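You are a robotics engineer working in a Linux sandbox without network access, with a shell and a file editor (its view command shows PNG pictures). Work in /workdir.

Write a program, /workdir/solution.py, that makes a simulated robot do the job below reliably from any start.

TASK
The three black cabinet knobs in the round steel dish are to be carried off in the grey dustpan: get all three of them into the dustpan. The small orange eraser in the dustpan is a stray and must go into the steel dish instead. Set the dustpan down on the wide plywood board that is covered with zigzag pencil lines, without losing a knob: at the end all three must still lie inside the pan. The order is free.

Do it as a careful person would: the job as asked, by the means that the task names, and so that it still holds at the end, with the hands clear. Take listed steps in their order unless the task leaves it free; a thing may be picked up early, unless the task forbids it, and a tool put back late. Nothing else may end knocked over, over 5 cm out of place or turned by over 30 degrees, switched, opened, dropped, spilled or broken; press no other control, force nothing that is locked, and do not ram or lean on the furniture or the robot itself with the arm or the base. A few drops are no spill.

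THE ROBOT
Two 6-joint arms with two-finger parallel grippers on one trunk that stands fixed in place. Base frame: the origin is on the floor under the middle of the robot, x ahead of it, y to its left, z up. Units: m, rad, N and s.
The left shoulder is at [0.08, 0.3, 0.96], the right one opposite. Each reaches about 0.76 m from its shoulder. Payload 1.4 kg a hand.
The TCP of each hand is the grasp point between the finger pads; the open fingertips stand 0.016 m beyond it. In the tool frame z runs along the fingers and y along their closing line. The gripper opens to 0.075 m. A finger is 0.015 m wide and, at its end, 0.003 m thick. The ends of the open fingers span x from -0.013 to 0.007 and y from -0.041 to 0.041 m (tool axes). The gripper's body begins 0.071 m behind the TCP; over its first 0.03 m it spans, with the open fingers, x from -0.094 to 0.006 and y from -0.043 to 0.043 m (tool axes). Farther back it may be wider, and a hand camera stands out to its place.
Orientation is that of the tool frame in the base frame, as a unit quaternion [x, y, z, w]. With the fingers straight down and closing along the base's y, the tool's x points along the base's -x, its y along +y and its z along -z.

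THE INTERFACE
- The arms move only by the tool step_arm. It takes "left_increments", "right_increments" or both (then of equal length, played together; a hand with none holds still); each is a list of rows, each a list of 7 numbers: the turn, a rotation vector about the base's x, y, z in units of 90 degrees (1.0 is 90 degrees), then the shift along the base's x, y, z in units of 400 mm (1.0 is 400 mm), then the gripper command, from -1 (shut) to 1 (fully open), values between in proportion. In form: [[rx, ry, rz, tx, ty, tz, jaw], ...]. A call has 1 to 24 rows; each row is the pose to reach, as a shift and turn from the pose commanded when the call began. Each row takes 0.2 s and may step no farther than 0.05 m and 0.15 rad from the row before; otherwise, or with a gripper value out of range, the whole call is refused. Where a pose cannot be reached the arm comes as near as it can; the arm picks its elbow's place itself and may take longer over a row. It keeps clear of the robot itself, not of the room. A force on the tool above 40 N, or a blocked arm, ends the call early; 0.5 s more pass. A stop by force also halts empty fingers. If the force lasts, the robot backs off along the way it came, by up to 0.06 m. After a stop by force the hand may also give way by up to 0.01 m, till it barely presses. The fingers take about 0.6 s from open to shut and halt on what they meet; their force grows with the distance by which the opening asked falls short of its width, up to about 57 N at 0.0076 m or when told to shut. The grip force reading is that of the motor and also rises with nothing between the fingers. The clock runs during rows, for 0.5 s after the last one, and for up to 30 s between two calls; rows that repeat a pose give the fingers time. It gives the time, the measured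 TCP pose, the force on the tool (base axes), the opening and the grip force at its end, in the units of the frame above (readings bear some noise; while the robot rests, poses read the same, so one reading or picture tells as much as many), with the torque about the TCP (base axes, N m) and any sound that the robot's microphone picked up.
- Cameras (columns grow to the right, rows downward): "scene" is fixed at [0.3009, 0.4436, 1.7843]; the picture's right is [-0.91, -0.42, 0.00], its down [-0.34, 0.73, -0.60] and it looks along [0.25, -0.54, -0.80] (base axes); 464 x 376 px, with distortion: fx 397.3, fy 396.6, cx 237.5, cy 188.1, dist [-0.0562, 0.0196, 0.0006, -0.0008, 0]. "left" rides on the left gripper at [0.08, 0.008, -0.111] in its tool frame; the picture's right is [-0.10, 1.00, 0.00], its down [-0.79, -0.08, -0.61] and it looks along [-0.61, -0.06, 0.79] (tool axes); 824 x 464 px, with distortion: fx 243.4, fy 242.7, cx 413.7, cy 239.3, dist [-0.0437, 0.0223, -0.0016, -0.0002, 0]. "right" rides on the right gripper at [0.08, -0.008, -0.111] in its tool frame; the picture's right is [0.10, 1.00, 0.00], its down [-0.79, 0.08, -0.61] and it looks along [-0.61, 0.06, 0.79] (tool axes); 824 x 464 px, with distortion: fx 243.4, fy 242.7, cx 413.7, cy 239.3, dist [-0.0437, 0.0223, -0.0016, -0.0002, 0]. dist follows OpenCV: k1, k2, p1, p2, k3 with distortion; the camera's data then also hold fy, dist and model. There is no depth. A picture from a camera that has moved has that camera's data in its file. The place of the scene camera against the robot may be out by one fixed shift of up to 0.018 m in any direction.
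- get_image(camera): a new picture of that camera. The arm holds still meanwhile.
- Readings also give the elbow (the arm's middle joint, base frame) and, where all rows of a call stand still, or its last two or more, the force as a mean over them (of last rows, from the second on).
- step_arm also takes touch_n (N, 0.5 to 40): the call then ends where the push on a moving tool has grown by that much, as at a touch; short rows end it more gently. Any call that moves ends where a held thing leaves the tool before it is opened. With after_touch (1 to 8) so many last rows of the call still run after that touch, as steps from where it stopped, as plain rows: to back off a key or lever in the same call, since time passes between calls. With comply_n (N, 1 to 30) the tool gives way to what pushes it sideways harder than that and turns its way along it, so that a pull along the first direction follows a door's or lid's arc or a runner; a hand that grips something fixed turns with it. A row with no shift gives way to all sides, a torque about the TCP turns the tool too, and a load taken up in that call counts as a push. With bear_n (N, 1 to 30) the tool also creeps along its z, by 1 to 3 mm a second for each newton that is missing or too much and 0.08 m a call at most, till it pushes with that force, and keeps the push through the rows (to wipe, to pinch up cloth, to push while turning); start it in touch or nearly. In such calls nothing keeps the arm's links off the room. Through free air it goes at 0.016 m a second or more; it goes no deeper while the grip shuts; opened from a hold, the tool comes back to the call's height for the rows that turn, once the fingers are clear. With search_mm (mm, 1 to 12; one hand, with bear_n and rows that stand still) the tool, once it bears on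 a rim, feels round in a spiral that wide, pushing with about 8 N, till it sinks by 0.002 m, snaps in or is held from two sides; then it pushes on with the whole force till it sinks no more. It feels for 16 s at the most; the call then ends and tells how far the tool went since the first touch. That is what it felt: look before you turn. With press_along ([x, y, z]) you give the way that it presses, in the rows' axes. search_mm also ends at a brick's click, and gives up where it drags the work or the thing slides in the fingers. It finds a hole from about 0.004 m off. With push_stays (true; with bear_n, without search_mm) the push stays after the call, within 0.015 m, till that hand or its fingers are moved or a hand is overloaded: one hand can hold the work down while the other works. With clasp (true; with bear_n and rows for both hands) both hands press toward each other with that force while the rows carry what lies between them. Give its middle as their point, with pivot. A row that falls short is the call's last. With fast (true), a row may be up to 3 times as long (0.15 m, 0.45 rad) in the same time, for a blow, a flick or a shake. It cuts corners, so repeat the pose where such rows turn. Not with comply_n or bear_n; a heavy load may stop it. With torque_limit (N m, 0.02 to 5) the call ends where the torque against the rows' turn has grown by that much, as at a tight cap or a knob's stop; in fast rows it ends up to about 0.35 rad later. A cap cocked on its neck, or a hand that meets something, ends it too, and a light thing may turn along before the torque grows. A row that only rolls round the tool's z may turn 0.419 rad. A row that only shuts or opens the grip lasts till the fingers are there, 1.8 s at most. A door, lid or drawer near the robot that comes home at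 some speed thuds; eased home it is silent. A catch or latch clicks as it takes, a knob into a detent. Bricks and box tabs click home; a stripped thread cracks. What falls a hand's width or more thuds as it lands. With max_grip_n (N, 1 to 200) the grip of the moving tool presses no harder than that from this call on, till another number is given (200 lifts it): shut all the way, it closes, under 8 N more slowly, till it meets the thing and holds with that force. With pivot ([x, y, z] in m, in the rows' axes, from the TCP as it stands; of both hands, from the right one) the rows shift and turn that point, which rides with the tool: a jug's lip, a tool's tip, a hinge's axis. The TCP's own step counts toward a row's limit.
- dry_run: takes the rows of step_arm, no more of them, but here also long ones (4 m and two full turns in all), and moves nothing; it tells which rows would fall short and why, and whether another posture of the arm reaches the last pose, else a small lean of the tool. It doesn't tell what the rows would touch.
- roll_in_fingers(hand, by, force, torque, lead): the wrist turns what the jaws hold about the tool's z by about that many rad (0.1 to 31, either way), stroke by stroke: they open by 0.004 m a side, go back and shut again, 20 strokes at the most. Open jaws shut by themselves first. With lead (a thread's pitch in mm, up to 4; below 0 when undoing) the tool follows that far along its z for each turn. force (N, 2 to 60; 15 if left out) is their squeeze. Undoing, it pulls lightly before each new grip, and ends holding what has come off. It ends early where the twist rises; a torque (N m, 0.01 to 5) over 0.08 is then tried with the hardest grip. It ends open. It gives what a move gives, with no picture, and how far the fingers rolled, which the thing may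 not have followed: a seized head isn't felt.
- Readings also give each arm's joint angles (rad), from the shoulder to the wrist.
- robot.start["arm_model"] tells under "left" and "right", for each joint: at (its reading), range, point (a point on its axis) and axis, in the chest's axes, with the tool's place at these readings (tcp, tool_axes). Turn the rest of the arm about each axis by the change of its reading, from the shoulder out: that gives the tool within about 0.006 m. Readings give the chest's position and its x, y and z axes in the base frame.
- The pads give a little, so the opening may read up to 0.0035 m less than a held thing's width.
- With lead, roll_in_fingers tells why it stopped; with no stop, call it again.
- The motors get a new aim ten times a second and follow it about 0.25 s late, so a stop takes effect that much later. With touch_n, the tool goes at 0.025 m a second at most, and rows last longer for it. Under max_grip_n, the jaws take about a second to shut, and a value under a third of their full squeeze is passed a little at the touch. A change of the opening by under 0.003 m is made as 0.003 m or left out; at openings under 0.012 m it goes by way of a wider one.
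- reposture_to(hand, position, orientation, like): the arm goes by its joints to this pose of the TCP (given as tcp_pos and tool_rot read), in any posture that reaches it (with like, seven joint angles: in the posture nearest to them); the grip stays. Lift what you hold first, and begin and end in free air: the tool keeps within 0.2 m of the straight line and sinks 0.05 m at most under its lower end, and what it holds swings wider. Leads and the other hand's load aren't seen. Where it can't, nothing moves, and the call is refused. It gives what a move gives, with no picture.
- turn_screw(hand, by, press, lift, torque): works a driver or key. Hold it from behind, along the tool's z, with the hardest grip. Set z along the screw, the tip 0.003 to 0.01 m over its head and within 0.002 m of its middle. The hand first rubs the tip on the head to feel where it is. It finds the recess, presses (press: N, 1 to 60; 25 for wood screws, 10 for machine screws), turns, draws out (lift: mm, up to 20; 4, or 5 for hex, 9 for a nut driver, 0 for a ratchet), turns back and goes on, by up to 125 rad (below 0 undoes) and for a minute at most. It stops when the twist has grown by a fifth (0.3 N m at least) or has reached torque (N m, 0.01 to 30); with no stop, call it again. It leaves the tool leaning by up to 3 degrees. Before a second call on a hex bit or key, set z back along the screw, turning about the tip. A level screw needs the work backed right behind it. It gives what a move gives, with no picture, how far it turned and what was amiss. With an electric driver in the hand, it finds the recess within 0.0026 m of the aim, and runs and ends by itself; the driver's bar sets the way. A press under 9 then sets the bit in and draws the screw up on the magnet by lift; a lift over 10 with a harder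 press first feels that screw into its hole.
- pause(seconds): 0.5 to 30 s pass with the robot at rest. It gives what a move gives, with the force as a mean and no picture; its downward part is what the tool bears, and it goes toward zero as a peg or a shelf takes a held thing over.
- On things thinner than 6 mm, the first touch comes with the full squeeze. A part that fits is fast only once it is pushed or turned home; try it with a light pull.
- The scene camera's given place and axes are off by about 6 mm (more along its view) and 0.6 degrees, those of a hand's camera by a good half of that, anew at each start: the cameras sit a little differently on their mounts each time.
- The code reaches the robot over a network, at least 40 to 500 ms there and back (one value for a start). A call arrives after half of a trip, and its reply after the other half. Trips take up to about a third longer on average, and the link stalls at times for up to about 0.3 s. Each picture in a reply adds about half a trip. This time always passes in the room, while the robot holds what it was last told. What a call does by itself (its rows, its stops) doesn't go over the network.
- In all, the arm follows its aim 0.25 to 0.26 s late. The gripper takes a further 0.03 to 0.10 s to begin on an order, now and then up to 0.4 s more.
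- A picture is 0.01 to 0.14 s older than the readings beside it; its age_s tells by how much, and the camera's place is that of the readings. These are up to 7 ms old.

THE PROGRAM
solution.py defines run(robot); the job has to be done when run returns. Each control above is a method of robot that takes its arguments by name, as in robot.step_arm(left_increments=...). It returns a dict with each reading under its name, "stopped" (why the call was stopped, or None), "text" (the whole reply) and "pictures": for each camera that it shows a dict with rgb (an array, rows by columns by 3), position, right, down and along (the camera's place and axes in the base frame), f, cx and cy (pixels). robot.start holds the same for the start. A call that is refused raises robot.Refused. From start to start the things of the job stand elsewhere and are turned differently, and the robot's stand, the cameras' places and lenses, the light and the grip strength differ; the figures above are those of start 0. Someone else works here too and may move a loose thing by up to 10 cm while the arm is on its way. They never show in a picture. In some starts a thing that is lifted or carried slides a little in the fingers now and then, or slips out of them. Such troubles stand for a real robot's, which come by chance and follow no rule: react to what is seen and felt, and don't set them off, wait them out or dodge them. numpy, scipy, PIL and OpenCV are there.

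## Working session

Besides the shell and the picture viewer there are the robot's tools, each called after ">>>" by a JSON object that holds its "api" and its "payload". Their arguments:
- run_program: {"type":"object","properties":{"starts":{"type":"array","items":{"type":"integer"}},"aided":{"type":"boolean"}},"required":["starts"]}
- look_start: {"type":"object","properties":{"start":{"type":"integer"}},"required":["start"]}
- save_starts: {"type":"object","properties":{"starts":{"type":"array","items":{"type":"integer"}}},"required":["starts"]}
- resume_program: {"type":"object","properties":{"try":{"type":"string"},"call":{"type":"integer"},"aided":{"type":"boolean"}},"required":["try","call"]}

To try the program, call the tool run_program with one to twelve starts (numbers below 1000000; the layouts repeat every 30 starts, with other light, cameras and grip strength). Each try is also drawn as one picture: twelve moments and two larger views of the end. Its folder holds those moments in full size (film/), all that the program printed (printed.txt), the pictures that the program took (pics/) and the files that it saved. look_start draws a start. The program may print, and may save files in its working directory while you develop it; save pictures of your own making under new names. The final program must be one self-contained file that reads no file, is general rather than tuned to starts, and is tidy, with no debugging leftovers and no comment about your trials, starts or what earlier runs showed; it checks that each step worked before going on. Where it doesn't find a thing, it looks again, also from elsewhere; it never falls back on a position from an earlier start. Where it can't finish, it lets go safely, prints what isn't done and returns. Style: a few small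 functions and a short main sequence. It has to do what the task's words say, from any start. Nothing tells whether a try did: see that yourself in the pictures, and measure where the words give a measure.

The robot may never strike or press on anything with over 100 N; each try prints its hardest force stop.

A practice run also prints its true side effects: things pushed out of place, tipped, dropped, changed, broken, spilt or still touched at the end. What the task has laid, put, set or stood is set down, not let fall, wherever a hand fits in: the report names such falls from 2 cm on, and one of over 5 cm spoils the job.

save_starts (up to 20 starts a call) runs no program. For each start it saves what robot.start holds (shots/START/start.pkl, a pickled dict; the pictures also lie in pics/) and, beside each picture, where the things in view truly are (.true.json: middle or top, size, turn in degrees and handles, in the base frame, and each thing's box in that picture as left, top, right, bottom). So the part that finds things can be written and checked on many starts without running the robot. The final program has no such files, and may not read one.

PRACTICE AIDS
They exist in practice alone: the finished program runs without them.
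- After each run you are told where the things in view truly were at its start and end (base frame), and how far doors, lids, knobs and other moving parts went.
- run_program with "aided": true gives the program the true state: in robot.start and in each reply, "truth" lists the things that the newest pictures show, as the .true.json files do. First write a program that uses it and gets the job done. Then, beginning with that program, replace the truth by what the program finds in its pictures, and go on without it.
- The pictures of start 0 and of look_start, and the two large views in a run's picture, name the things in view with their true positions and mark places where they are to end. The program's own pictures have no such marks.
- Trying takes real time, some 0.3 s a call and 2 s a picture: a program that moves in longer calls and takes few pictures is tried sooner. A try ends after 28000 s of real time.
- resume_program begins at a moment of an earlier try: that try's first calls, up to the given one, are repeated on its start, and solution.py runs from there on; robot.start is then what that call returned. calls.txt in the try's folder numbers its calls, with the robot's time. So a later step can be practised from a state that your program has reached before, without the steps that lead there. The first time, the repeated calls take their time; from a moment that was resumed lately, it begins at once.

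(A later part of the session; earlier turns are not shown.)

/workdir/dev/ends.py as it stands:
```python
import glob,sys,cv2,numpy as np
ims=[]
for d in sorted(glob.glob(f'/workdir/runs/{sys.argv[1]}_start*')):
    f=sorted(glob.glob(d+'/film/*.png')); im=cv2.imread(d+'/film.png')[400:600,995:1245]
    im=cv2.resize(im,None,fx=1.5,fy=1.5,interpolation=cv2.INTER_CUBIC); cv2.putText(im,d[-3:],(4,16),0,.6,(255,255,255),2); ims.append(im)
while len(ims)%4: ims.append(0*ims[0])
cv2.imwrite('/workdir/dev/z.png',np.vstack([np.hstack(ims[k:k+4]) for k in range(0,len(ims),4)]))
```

```bash
cd /workdir; cmp solution.py dev/final_v13.py && echo same; wc solution.py; cd dev && python3 ends.py 036; cat ../solution.py
```

```text
same
 1040  6346 49415 solution.py
"""Puts the knobs into the dustpan and the eraser into the dish, then sets the dustpan on the pencilled board.

The left arm sorts the small parts; the right arm carries the pan by its side wall. Each arm sees through its
own hand camera: fitting the outlines of pan, dish and board gives their poses and the arm's own error.
A pose is (x, y, z, turn about x, turn about y, yaw); the place of a small part is (x, y, z, yaw, tilt).
"""
from collections import Counter, namedtuple

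import cv2
import numpy as np
from scipy.spatial.distance import cdist
from scipy.spatial.transform import Rotation as Rot

BENCH = 0.9                     # height of the bench top
FRONT = 0.47                    # its nearest edge, which the pan's lip may overhang
UP = np.array([0, 0, 1.0])
TIP = np.array([0, 0, 0.012])   # the middle between the fingertips, in the tool frame
STILL = np.zeros((2, 3))        # no spin and no shift
OPEN = 0.075
REACH = 0.492                   # from shoulder to wrist, with the elbow still bent
HOVER = 0.034                   # how far above its goal the hand waits for the last look
WEDGED = 7                      # a grip that costs more leaves the fingers no room
ROW = {'pan': 1, 'dish': 2, 'board': 3}
FLOOR = {'board': 0.018, 'dish': 0.014, 'pan': 0.0035}
HOME = {'knob': 'pan', 'eraser': 'dish'}
COUNT = {'knob': 3, 'eraser': 1}
RELAY = np.array([0.585, 0, BENCH, 0, 0, 0])    # a spot that both arms reach
WALL_GRIPS = np.array([(x, -0.12, 0.028) for x in (0.02, 0.045, 0)])    # on the pan's right wall, in its frame
LOOKOUTS = {'left': [(.44, .22, 1.09, -.14), (.47, .1, 1.06, -.3), (.46, .33, 1.07, -.3), (.4, .2, 1.13, 0)],
            'right': [(.44, -.2, 1.09, .14), (.45, -.36, 1.09, 0), (.47, -.1, 1.06, .3), (.4, -.28, 1.13, -.15)]}
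RANDOM = np.random.default_rng(0)

Part = namedtuple('Part', 'name place score')
Grip = namedtuple('Grip', 'slant offset opening width')
Load = namedtuple('Load', 'name height tilt origin')


class Unfinished(Exception):
    """A part of the job could not be done."""


# ---------------------------------------------------------------- shapes

def grid(*axes):
    return np.stack(np.meshgrid(*axes, indexing='ij'), -1).reshape(-1, len(axes))


def circle(radius, z, n):
    angles = np.arange(n) * 2 * np.pi / n
    return np.c_[radius * np.cos(angles), radius * np.sin(angles), np.full(n, z)]


def arc(radius, z):
    return circle(radius, z, 36)[np.arange(-7, 8)]


def box(x, y, z):
    return [(x, y, z), (-x, y, z), (-x, -y, z), (x, -y, z)]


def along(corners, n):
    """n points on each side of a chain of corners."""
    return np.concatenate([np.linspace(a, b, n + 2)[1:-1] for a, b in zip(corners, corners[1:])])


def rim(x, y, z, n):
    return along(box(x, y, z) + [(x, y, z)], n)


def pan_rim(x, y, n):
    half = [(-.07, y, .016), (.03, y, .047), (x, y, .047)]
    return along(half + [(x, 0, .047)] + [(a, -b, c) for a, b, c in half[::-1]], n)


def mirrored(rows):
    return rows + [np.multiply(row, [1, -1, 1]) for row in rows]


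def loop(points, facing=0):
    return [(a, b, facing * np.cross(np.subtract(b, a), UP)) for a, b in zip(points, np.roll(points, -1, 0))]


def wire(segments, gap=0.008):
    """An outline: rows of (point, direction, side from which it shows) along the segments."""
    rows = []
    for a, b, side in segments:
        run = np.subtract(b, a)
        length = np.linalg.norm(run)
        n = max(1, round(length / gap))
        rows += [[a + run * (k + 0.5) / n, run / length, side] for k in range(n)]
    return np.array(rows, float)


def finger(opening, side):
    """The outline of one finger in the tool frame."""
    y = opening / 2
    outer = [(.005, y + .003, .011), (.005, y + .006, -.006), (.005, y + .0205, -.043)]
    inner = [(.003, y, .0163), (-.006, y, .0168), (-.028, y, -.013)]
    return wire([(*np.multiply(line[k:k + 2], [1, side, 1]), ANY) for line in (outer, inner) for k in (0, 1)], 0.003)


def fingers(opening):
    return np.concatenate([finger(opening, 1), finger(opening, -1)])


ANY = (0, 0, 0)
CAMERA_CASE = grid([.1], np.linspace(-.03, .03, 9), [-.1, -.115, -.13])
OUTLINES = {
    'pan': wire(mirrored([
        ((-.1335, 0, .001), (-.1335, .121, .001), ANY), ((-.094, 0, .0158), (-.094, .119, .0158), ANY),
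        ((.083, 0, .0473), (.083, .121, .0473), ANY), ((.08, 0, .003), (.08, .119, .003), (-1, 0, 0)),
        ((-.0843, .121, .0119), (.03, .121, .0473), ANY), ((.03, .121, .0473), (.083, .121, .0473), ANY),
        ((0, .119, .003), (.08, .119, .003), (0, -1, -.15)), ((.08, .119, .003), (.08, .119, .047), (-.05, -1, 0))])),
    'dish': wire(loop(circle(.0735, .041, 48))),
    'board': wire(loop(box(.15, .1, .018)) + loop(box(.15, .1, 0), 1), 0.012),
}
# The tops of things that the fingers must keep off; walls are made thick on the side away from the fingers.
BODIES = {
    'in pan': np.concatenate([pan_rim(.08 + out, .119 + out, 30) for out in (0, .005, .01, .015)]),
    'by pan': np.concatenate([pan_rim(.083 - out, .122 - out, 30) for out in (0, .005, .01, .015, .02)]),
    'in dish': np.concatenate([circle(r, min(.042, 2 * r - .104), 90) for r in np.arange(.061, .09, .004)]),
    'by dish': np.concatenate([circle(r, .042, 90) for r in np.arange(.051, .076, .004)]),
    'knob': np.r_[circle(.015, .009, 24), circle(.009, .025, 14), circle(.003, .025, 4)],
    'tipped knob': np.r_[circle(.017, .02, 24), circle(.01, .03, 14), circle(.003, .03, 4)],
    'eraser': grid(np.linspace(-.038, .038, 17), np.linspace(-.011, .011, 5), [.012]),
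}
# A cue is (map, points, other points, step): the map is higher by about that step at the first points.
CUES = {
    'pan': [('pale', pan_rim(.065, .105, 3), pan_rim(.11, .138, 3), .3),
            ('dark', along([(-.112, -.12, .008), (-.112, .12, .008)], 8),
             along([(-.07, -.12, .003), (-.07, .12, .003)], 8), .3)],
    'dish': [('pale', arc(.069, .028), arc(.095, .041), .2), ('pale', arc(.069, .028), arc(.05, .014), .2),
             ('lined', circle(.072, .041, 24), circle(.09, .041, 24), .04)],
    'board': [('pale', rim(.138, .088, .018, 7), rim(.17, .12, .009, 7), .08),
              ('lined', grid(np.linspace(-.11, .11, 9), [-.035, .035], [.018]),
               grid(np.linspace(-.11, .11, 9), [-.082, .082], [.018]), .015)],
    'knob': [('dark', circle(.005, .0125, 8), circle(.025, .01, 8), .8)],
    'eraser': [('orange', circle(.003, .012, 8), circle(.035, .01, 8), .35)],
}
REACHES = [.02, .015, .01, .006, .004, .002, .002]      # how far an outline seeks its edges, round by round
LEAST_FIT = {'pan': .8, 'dish': .78, 'board': .72}      # the share of it that must then have found one
YAWS = {'pan': np.arange(-.75, .8, .15), 'dish': [0], 'board': np.arange(0, np.pi, .13)}
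# (yaw, tilt) of a part; a knob may stand, stand on its flange, lean or lie on its side.
POSTURES = {'knob': np.r_[[(0, 0), (0, np.pi)], grid(np.arange(24) * np.pi / 12, [1.05, 1.88])],
            'eraser': grid(np.arange(-1.55, 1.55, .1), [0])}
# A knob's head, stem and flange as ellipsoids: offset along its axis, radius, half length.
KNOB = np.array([(-.0085, .0148, .0066), (.004, .0055, .009), (.0115, .0087, .001)])
# The top edge of a container's walls, and the factors that give their foot.
WALLS = {'pan': (np.r_[pan_rim(.081, .12, 10), along([(-.094, -.13, .016), (-.094, .13, .016)], 12)], [1, 1, 0]),
         'dish': (circle(.0735, .041, 40), [.82, .82, 0])}


def rotation(pose):
    return Rot.from_rotvec([pose[3], pose[4], 0]) * Rot.from_rotvec([0, 0, pose[5]])


def at(pose, points):
    return pose[:3] + rotation(pose).apply(points)


def local(pose, points):
    return (points[..., :3] - pose[:3]) @ rotation(pose).as_matrix()


def placed(outline, pose):
    world = outline @ rotation(pose).as_matrix().T
    world[:, 0] += pose[:3]
    return world


def spread(points, places):
    """The points of a shape at each of many places."""
    c, s = np.cos(places[:, 3:4]), np.sin(places[:, 3:4])
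    x, y, z = points.T
    return np.stack([c * x - s * y, s * x + c * y, z + 0 * c], -1) + places[:, None, :3]


def towards(yaw, length=1.0):
    return length * np.array([np.cos(yaw), np.sin(yaw), 0])


def unit(vectors):
    return vectors / (np.linalg.norm(vectors, axis=-1, keepdims=True) + 1e-12)


def knob_silhouette(places, eye):
    """For a knob at each of many places, pairs of points inside and outside its silhouette, and which count."""
    yaw, tilt = places[:, 3], places[:, 4]
    axis = np.c_[np.cos(yaw) * np.sin(tilt), np.sin(yaw) * np.sin(tilt), np.cos(tilt)]
    middle = places[:, :3] + 0.0125 * UP
    across = unit(np.cross(axis, middle - eye))
    plane = np.stack([across, unit(np.cross(middle - eye, across))], 1)
    shown = (axis * plane[:, 1]).sum(1, keepdims=True)
    offset, radius, half = KNOB.T
    centres = np.stack([0 * offset * shown, offset * shown], -1)
    sizes = np.stack([radius + 0 * shown, np.sqrt(radius ** 2 + (half ** 2 - radius ** 2) * shown ** 2)], -1)
    piece = np.repeat([0, 1, 2], [18, 2, 10])
    ring = np.r_[circle(1, 0, 18), circle(1, 0, 2), circle(1, 0, 10)][:, :2]
    edge, normal = centres[:, piece] + ring * sizes[:, piece], unit(ring / sizes[:, piece])
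    inside, outside = edge - 0.0016 * normal, edge + 0.0021 * normal
    free = np.linalg.norm((outside[:, :, None] - centres[:, None]) / (sizes[:, None] + 0.0013), axis=3).min(2) > 1
    return middle[:, None] + inside @ plane, middle[:, None] + outside @ plane, free


def eraser_sleeve(places, eye):
    """The same for the eraser's orange sleeve, which sits 1 cm off its middle and gives its place."""
    return spread(rim(.016, .008, .01, 4), places), spread(rim(.029, .018, .009, 4), places), True


# For each small part: the map and step that mark it, its shape, and the least score that counts as a sighting.
MARKS = {'knob': ('black', .8, knob_silhouette, .52), 'eraser': ('orange', .35, eraser_sleeve, .63)}


# ---------------------------------------------------------------- seeing

def sample(image, uv):
    flat = uv.reshape(-1, uv.shape[-2], 2).astype(np.float32)
    chunks = [cv2.remap(image, flat[k:k + 30000], None, cv2.INTER_LINEAR, borderMode=cv2.BORDER_REPLICATE)
              for k in range(0, len(flat), 30000)]
    return np.concatenate(chunks).reshape(uv.shape[:-1] + image.shape[2:])


class View:
    """A hand camera's picture, with a camera pose that can be corrected."""

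    def __init__(self, picture):
        self.picture = picture
        self.log = np.log(cv2.GaussianBlur(picture['rgb'].astype(np.float32), (0, 0), 0.7) + 15)
        self.clear = np.zeros(self.log.shape[:2], np.float32)
        self.clear[3:290, 3:-3] = 1
        self.range = np.full_like(self.clear, 9)
        red, green, blue = np.moveaxis(self.log, 2, 0)
        grey = self.log.mean(2)
        lines = np.minimum(cv2.morphologyEx(grey, cv2.MORPH_BLACKHAT, np.ones((5, 5))), 0.15)
        self.maps = {'dark': -grey, 'black': blue - 2 * red, 'pale': cv2.GaussianBlur(blue - red, (0, 0), 1.2),
                     'lined': cv2.GaussianBlur(lines, (0, 0), 2), 'orange': np.minimum(red - green, green - blue)}
        self.aim(np.zeros(6))

    def aim(self, error):
        p = self.picture
        self.eye = p['position'] + error[:3]
        self.axes = rotation(error).as_matrix() @ np.array([p['right'], p['down'], p['along']]).T

    def project(self, points):
        p = self.picture
        c = (points - self.eye) @ self.axes
        depth = np.maximum(c[..., 2], 1e-4)
        x, y = c[..., 0] / depth, c[..., 1] / depth
        k1, k2, p1, p2, k3 = p['dist']
        r = np.minimum(x * x + y * y, 5)
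        gain = 1 + r * (k1 + r * (k2 + r * k3))
        return np.stack([p['f'] * (x * gain + 2 * p1 * x * y + p2 * (r + 2 * x * x)) + p['cx'],
                         p['fy'] * (y * gain + 2 * p2 * x * y + p1 * (r + 2 * y * y)) + p['cy']], -1)

    def hide(self, points):
        hull = cv2.convexHull(np.clip(self.project(points), -2000, 2000).astype(np.int32))
        cv2.fillConvexPoly(self.clear, hull, 0)
        cv2.polylines(self.clear, [hull], True, 0, 6)

    def distance(self, points):
        return np.linalg.norm((points - self.eye)[..., :2], axis=-1)

    def screen(self, panels):
        """Notes for each pixel how far the camera sees before an upright panel blocks it."""
        self.range[:] = 9
        for panel in sorted(panels, key=lambda panel: -self.distance(panel[0])):
            corners = self.project(panel).round().astype(np.int32)
            if abs(corners).max() < 1500:
                cv2.fillConvexPoly(self.range, corners, self.distance(panel[0]))
                cv2.polylines(self.range, [corners], True, self.distance(panel[0]), 2)

    def trace(self, outline):
        """The pixels of a placed outline, its normals there, and which of its points can be seen."""
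        points = outline[:, 0]
        uv = self.project(points)
        run = self.project(points + 1e-3 * outline[:, 1]) - uv
        normal = run[:, ::-1] * [1, -1] / (np.linalg.norm(run, axis=1, keepdims=True) + 1e-9)
        facing = ((self.eye - points) * outline[:, 2]).sum(1) >= 0
        return uv, normal, facing & (sample(self.clear, uv) > 0.9)

    def contrast(self, uv, across, ahead):
        jump = sum(sample(self.log, uv + across + k * ahead) - sample(self.log, uv - across + k * ahead)
                   for k in (-1.5, 0, 1.5)) / 3
        return jump.mean(2) ** 2 + (2.5 * (jump[..., 0] - jump[..., 2])) ** 2

    def edges(self, outline, reach):
        """For each point of a placed outline the best edge within reach, with a weight."""
        uv, normal, seen = self.trace(outline)
        span = np.maximum(2, reach * self.picture['f'] / np.linalg.norm(outline[:, 0] - self.eye, axis=1))
        steps = np.linspace(-1, 1, 2 * int(np.median(span) * 2) + 1)
        across, ahead = normal[:, None], normal[:, None, ::-1] * [1, -1]
        tried = uv[:, None] + (span[:, None] * steps)[..., None] * across
        sharp, rough = self.contrast(tried, across, ahead), self.contrast(tried, ahead, across)
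        weight = np.maximum(sharp - rough, 0) / (sharp + 0.05 ** 2) * (sample(self.clear, tried) > 0.9)
        best = np.arange(len(uv)), (sharp ** 0.15 * weight * (1 - 0.4 * steps ** 2)).argmax(1)
        return tried[best], normal, seen * weight[best], seen, span

    def votes(self, kind, step, these, those, valid=True, unseen=0.0):
        """For rows of point pairs, how far a map is higher by the step at the first points, up to 1."""
        layers = np.dstack([self.maps[kind], self.clear, self.range])
        high, low = (sample(layers, self.project(points)) for points in (these, those))
        _, clear, reach = np.moveaxis(np.minimum(high, low), 2, 0)
        seen = valid & (clear > 0.9) & (reach > self.distance(these) - 0.004)
        return np.where(seen, np.clip((high - low)[..., 0] / step, -0.3, 1), unseen).mean(1)

    def likeness(self, name, places):
        """How well a thing at each of many places agrees with its cues."""
< truncated lines 311-711 >
...en(arm.lookouts)):
        arm.go_to_lookout(number)
        view = arm.look()
        for name in things:
            if name not in tracker.seen and name not in found:
                tracker.search(view, name)
        found |= tracker.seen
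        if tracker.seen and found >= set(things):
            parts += [part for name in counts if counts[name]
                      for part in tracker.parts(view, name, (0.62, view.eye[1]), (0.21, 0.32))]
            parts = merged(parts, counts)
            if len(parts) == sum(counts.values()):
                break
    if not found >= set(things):
        raise Unfinished('cannot find the ' + ' and the '.join(set(things) - found))
    return parts


def approach(arm, target, update):
    """Comes near a (tip, turn) in stages and updates it from a picture at each; None if that fails."""
    high = arm.pose()[0][2] > target[0][2] + HOVER + 0.02
    for _ in range(5):
        tip, turn = target
        go, up, back = (arm.travel, 0.062, 0.025) if high else (arm.move, HOVER, 0.006)
        stop = tip - towards(yaw_and_tilt(turn)[0], back) + up * UP
        target = update(arm.look()) if go(stop, turn) else None
        if target is None or not high and np.hypot(*(target[0] - tip + stop - arm.pose()[0])[:2]) < 0.007:
            break
        high = False
    return target


def reached(arm, target, slack):
    """Lowers the open fingers to a target; False if something kept them off it."""
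    return target is not None and arm.lower(*target) < slack and np.hypot(*(arm.pose()[0] - target[0])[:2]) < 0.007


def bodies(parts):
    return [spread(BODIES['tipped knob' if part.place[4] else part.name], part.place[None])[0] for part in parts]


def grasp(arm, part, grip):
    """The (tip, turn) that takes a part with a grip; a tipped knob is taken by its head."""
    yaw, tilt = part.place[3:]
    tip, heading = part.place[:3] + grip.offset - towards(yaw, 0.005 * np.sin(tilt)), arm.heading(part.place)
    steepest = 0.77 if part.place[2] > BENCH + 0.001 else 0.88
    return tip, arm.lean([(tip + 0.02 * UP, heading + grip.slant)], 0.5, steepest)


def knob_grips(part, heading):
    """(offset, opening, width, awkwardness) of the grips by the head and, on an upright knob, by the stem."""
    yaw, tipped = part.place[3], np.sin(part.place[4])
    askew = tipped * np.sin(2 * (heading - yaw))
    yield 0.005 * (1 + tipped) * UP, 0.044 + 0.004 * tipped, 0.0315, 3 * askew ** 2
    if not tipped:
        yield 0.016 * UP, 0.03, 0.0315, 4


def eraser_grips(part, heading, wall_side):
    """The same by the eraser's ends or sides; a grip of no width only rakes its near end away from a wall."""
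    yaw, height = part.place[3], 0.007 * UP
    across, askew = np.sin(heading - yaw), np.sin(2 * (heading - yaw))
    if abs(across) > 0.98:
        for ahead in (0.01, -0.01):
            yield towards(yaw, ahead) + height, OPEN, 0.063, 2 + 3 * askew ** 2 + (ahead < 0)
    if abs(across) < 0.65:
        for ahead in (0, -0.012, 0.012):
            yield towards(yaw, ahead) + height, 0.037 + 0.03 * abs(across), 0.0228, 3 * askew ** 2 + abs(ahead) / 0.015
    if 0.45 < wall_side * across < 0.75:
        rake = towards(yaw, -0.025) + towards(yaw + np.pi / 2, 0.005 * wall_side) - towards(heading, 0.008)
        yield rake - towards(heading + np.pi / 2, wall_side * OPEN / 2) + height, OPEN, 0, 4


def grips_for(arm, part):
    """All grips on a part, slanted and set aside from the plain ones, each with how awkward it is."""
    wall_side = np.sign(local(arm.tracker['pan'], part.place)[1])
    for slant, aside in grid(np.linspace(-1.2, 1.2, 17), [0, -.0035, .0035]):
        heading = arm.heading(part.place) + slant
        plain = knob_grips(part, heading) if part.name == 'knob' else eraser_grips(part, heading, wall_side)
        for offset, opening, width, awkward in plain:
            grip = Grip(slant, offset + towards(heading + np.pi / 2, aside), opening, width)
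            yield grip, awkward + (slant / 0.8) ** 2 + abs(aside) / 0.005


def choose_grip(arm, part, others, spice):
    """The grip that leaves the fingers most room and stays in reach, and its cost; spice varies the choice."""
    tracker = arm.tracker
    tops = np.concatenate([at(tracker[name], BODIES[('in ' if tracker.rests_in(part, name) else 'by ') + name])
                           for name in tracker.known & set(WALLS)] + bodies(others))

    def cost(grip):
        tip, turn = grasp(arm, part, grip)
        between = grid([0], np.linspace(-.5, .5, 15) * grip.opening, [.016])
        hand = tip + turn.apply(np.r_[fingers(grip.opening)[:, 0], between, CAMERA_CASE] - TIP)
        room = np.hypot(cdist(hand[:, :2], tops[:, :2]), np.maximum(0, hand[:, 2:] - tops[:, 2])).min(1)
        crowding = np.exp(-(room / 0.005) ** 2 - (hand[:, 2] - tip[2]) / 0.04).sum()
        return crowding + (max(0, arm.stretch(tip, turn) - REACH) / 0.004) ** 2

    rated = [(grip, awkward + cost(grip)) for grip, awkward in grips_for(arm, part)]
    return min(rated, key=lambda pair: pair[1] + spice * RANDOM.random())


def pick(arm, part, grip):
    """Takes a knob or the eraser and lifts it; False unless it, and nothing else, came up."""
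    def update(view):
        new = None if arm.tracker.lost & set(WALLS) else arm.tracker.refind(view, part)
        return new and grasp(arm, new, grip)

    arm.opening = grip.opening
    target = approach(arm, grasp(arm, part, grip), update)
    if reached(arm, target, 0.007):
        if 0.008 < arm.grip(0, 30) < grip.width:
            tip, turn = arm.pose()
            arm.load = Load(part.name, (tip - target[0] + grip.offset)[2], yaw_and_tilt(turn)[1], (tip, turn))
        else:
            arm.release()
    arm.rise(arm.clearance())
    if arm.holding():
        arm.look()
    return arm.holding() and not arm.tracker.lost & set(WALLS)


def frame_of(tracker, home):
    return tracker[home] if home else RELAY


def free_spot(arm, home, parts):
    """A point on the floor of a home, in its own frame, that is clear of the parts and easy to reach."""
    spots = {'pan': grid(np.arange(-.04, .041, .01), np.arange(-.07, .071, .01), [FLOOR['pan']]),
             'dish': grid([-.008], [0, -.025, .025], [FLOOR['dish']]), None: grid([0, .04], [0], [0])}[home]
    cloud, aside = np.concatenate(bodies(parts)), -0.05 if home == 'pan' else 0

    def merit(spot):
        point = at(frame_of(arm.tracker, home), spot)
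        room = min(cdist([point[:2]], cloud[:, :2]).min(), 0.037)
        strain = max(0, arm.stretch(point + 0.03 * UP, turned(arm.heading(point), 0.66)) - REACH)
        return room - strain + 0.05 * spot[0] - 0.03 * abs(spot[1] - aside)

    return max(spots, key=merit)


def cross_gap(arm, home):
    """Carries the load over the rims where they stand closest and comes down at once, so that it cannot fall far."""
    pan, dish = arm.tracker['pan'][:3], arm.tracker['dish'][:3]
    way, load = unit((pan - dish) * [1, 1, 0]), arm.load
    start, end = (dish + 0.02 * way, pan - 0.07 * way)[::1 if home == 'pan' else -1]

    def above(point, height):
        tip = np.r_[point[:2], height]
        return tip, arm.lean([(tip, arm.heading(tip))], load.tilt)

    arm.travel(*above(start, arm.clearance()), 0.045)
    if arm.holding():
        past = above(end + 0.02 * unit(start - end), max(arm.clearance(), arm.pose()[0][2]))
        down = above(end, BENCH + FLOOR[home] + load.height + HOVER)
        arm.step([arm.offset(*past), arm.offset(*down)], 0.045)


def put(arm, parts):
    """Sets the load down in its home, or between the arms if that is too far; False if it was not set down."""
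    tracker, load = arm.tracker, arm.load
    home = HOME[load.name] if HOME[load.name] in tracker.known else None
    spot = free_spot(arm, home, parts)

    def aim():
        tip = at(frame_of(tracker, home), spot) + load.height * UP
        return tip, arm.lean([(tip + 0.02 * UP, arm.heading(tip))], load.tilt)

    def update(view):
        return aim() if arm.holding() and home not in tracker.lost else None

    if tracker.known >= set(WALLS) and not tracker.holds(home, load.origin[0]):
        cross_gap(arm, home)
    target = arm.holding() and approach(arm, aim(), update)
    borne = target and arm.lower(*target, beyond=0.005) < 0.012
    if borne:
        arm.release()
    return borne


def put_back(arm):
    """Returns whatever the hand still holds to where it was taken."""
    if arm.holding():
        tip, turn = arm.load.origin
        arm.rise(arm.clearance())
        arm.travel(np.r_[tip[:2], arm.clearance()], turn, 0.02)
        arm.lower(tip, turn, beyond=0.005)
        arm.release()


def next_pick(arm, parts, fallen, tried):
    """The next (part, grip) worth trying. A wedged part stays if it is at home or if the pan's going may free it."""
    tracker = arm.tracker
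    for part in sorted(parts, key=lambda part: (nearby(part, tried) // 2, part.name != 'knob', part.place[0])):
        done = tracker.at_home(part) and not nearby(part, fallen) and not tracker.at_lip(part)
        at_relay = HOME[part.name] not in tracker.known and part.place[1] * np.sign(arm.shoulder[1]) < 0.07
        if done or at_relay or nearby(part, tried) > 3:
            continue
        grip, cost = choose_grip(arm, part, without(parts, part), 2 * nearby(part, tried))
        can_stay = tracker.at_home(part) or tracker.known >= set(WALLS) and not tracker.rests_in(part, *WALLS)
        if arm.stretch(*grasp(arm, part, grip)) < REACH + 0.012 and (cost < WEDGED or not can_stay):
            return part, grip
    return None, None


def sort_parts(arm, things, counts):
    """Brings the parts within reach towards their homes; returns how many of each kind were last seen at home.

    A part that has slipped into its home, or lies at the pan's lip, is taken up again and set down on a new spot.
    """
    tried, others, fallen, set_down = [], [], [], True
    for _ in range(20):
        parts = survey(arm, things, counts)
        fallen = [part for part in parts if nearby(part, fallen) or not (set_down or nearby(part, others))]
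        part, grip = next_pick(arm, parts, fallen, tried)
        if part is None:
            break
        others, fallen = without(parts, part), without(fallen, part)
        set_down = pick(arm, part, grip) and put(arm, parts)
        tried.append(part)
        put_back(arm)
    return Counter(part.name for part in parts if arm.tracker.at_home(part))


def pan_goal(tracker):
    """The pan's pose on the board, turned a little so that the gripped wall comes nearer to the arm."""
    return np.array([*tracker['board'][:3] + [-0.02, 0, FLOOR['board']], 0, 0, -0.3])


def take_pan(arm, spot):
    """Pinches the pan's right wall at a spot; False if the fingers did not close on it."""
    tracker = arm.tracker

    def aim():
        stops = [(at(pose, spot) * [1, 1, 0] + (BENCH + 0.08) * UP, pose[5])
                 for pose in (tracker['pan'], pan_goal(tracker))]
        return at(tracker['pan'], spot), arm.lean(stops, 0.52, 0.9, REACH + 0.008)

    arm.opening = 0.034
    target = approach(arm, aim(), lambda view: aim() if 'pan' in tracker.seen else None)
    if reached(arm, target, 0.008):
        if 0.001 < arm.grip(0) < 0.008:
            arm.load = Load('pan', spot[2], yaw_and_tilt(target[1])[1], arm.pose())
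        else:
            arm.release()
    return arm.holding()


def carry_pan(arm):
    """Carries the held pan low, its lip a little raised, and sets it down; False unless the board bore it."""
    tracker, (tip, turn) = arm.tracker, arm.pose()
    start = tracker['pan'] * [1, 1, 1, 0, 0, 1]
    held_at, cant = local(tracker['pan'], tip), Rot.from_rotvec([0.035, 0.022, 0])
    held_turn = rotation(tracker['pan']).inv() * turn
    tracker.pan_lifted = tracker.pan_held = True
    for share in np.linspace(0, 1, 7):
        way = pan_goal(tracker) - start
        pose = start + way * [share ** 3 if way[0] > 0 else share, share, 0, 0, 0, share]
        pose[2] = BENCH + 0.04
        if share == 0:
            arm.rise(at(pose, held_at)[2], rotation(pose) * cant * held_turn, 0.008)
        elif not arm.move(at(pose, held_at), rotation(pose) * cant * held_turn, 0.012):
            break
        tracker['pan'][:] = pose
        if not arm.holding():
            break
        view = arm.look()
        if 'board' in tracker.lost and share < 0.7:
            tracker.search(view, 'board')
    pose[2], gap = pan_goal(tracker)[2], 1
    if arm.holding():
        gap = arm.lower(at(pose, held_at), rotation(pose) * held_turn, beyond=0.03, give=0.022)
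    arm.release()
    tracker.pan_held = False
    tracker.state, tracker.cov = tracker.loosened('pan', pose, 0.008)
    arm.lookouts = sorted(arm.lookouts, key=lambda lookout: np.hypot(*(lookout[:2] - pose[:2])))
    return abs(gap) < 0.009


def pan_on_board(tracker):
    """Whether the pan lies level with its middle well within the board."""
    middle = at(tracker['pan'], circle(0.05, 0, 12) + [0.02, 0, 0])
    return tracker.holds('board', middle).all() and np.hypot(*tracker['pan'][3:5]) < 0.06


def deliver_pan(arm):
    """Carries the pan until it has been set down on the board and is seen to lie there."""
    set_down, misses = False, 0
    for _ in range(8):
        survey(arm, ['pan'] if set_down else ['pan', 'board'], {})
        if set_down and pan_on_board(arm.tracker):
            return
        taken = take_pan(arm, WALL_GRIPS[misses // 2 % 3])
        misses = 0 if taken else misses + 1
        set_down = taken and carry_pan(arm)
    raise Unfinished('the dustpan is not set down on the board')


def step_aside(arm):
    """Lifts the hand clear of the bench and of the other arm."""
    if arm.pose()[0][2] < BENCH + 0.15:
        arm.go_to_lookout()
    arm.move((0.42, 1.2 * arm.shoulder[1], 1.09), turned(0, 0.42))


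def gather_strays(left, right, erasers):
    """Counts the knobs in the delivered pan; the arms pass any part that went astray by way of the bench."""
    left.tracker.known.remove('pan')
    for _ in range(3):
        knobs = sort_parts(right, ['pan'], {'knob': 3, 'eraser': 1 - erasers})['knob']
        if knobs < 3 or not erasers:
            step_aside(right)
            erasers = sort_parts(left, ['dish'], {'knob': 3 - knobs, 'eraser': 1})['eraser']
            step_aside(left)
        if knobs == 3 and erasers:
            return
    raise Unfinished(f'only {knobs} of 3 knobs are seen in the dustpan and {erasers} of 1 eraser in the dish')


def run(robot):
    left, right = Arm(robot, 'left'), Arm(robot, 'right')
    try:
        left.start()
        right.start()
        at_home = sort_parts(left, ['pan', 'dish'], COUNT)
        step_aside(left)
        deliver_pan(right)
        gather_strays(left, right, at_home['eraser'])
    except (Unfinished, robot.Refused) as reason:
        print('Not done:', reason)
        for arm in (left, right):
            put_back(arm)
            step_aside(arm)
```

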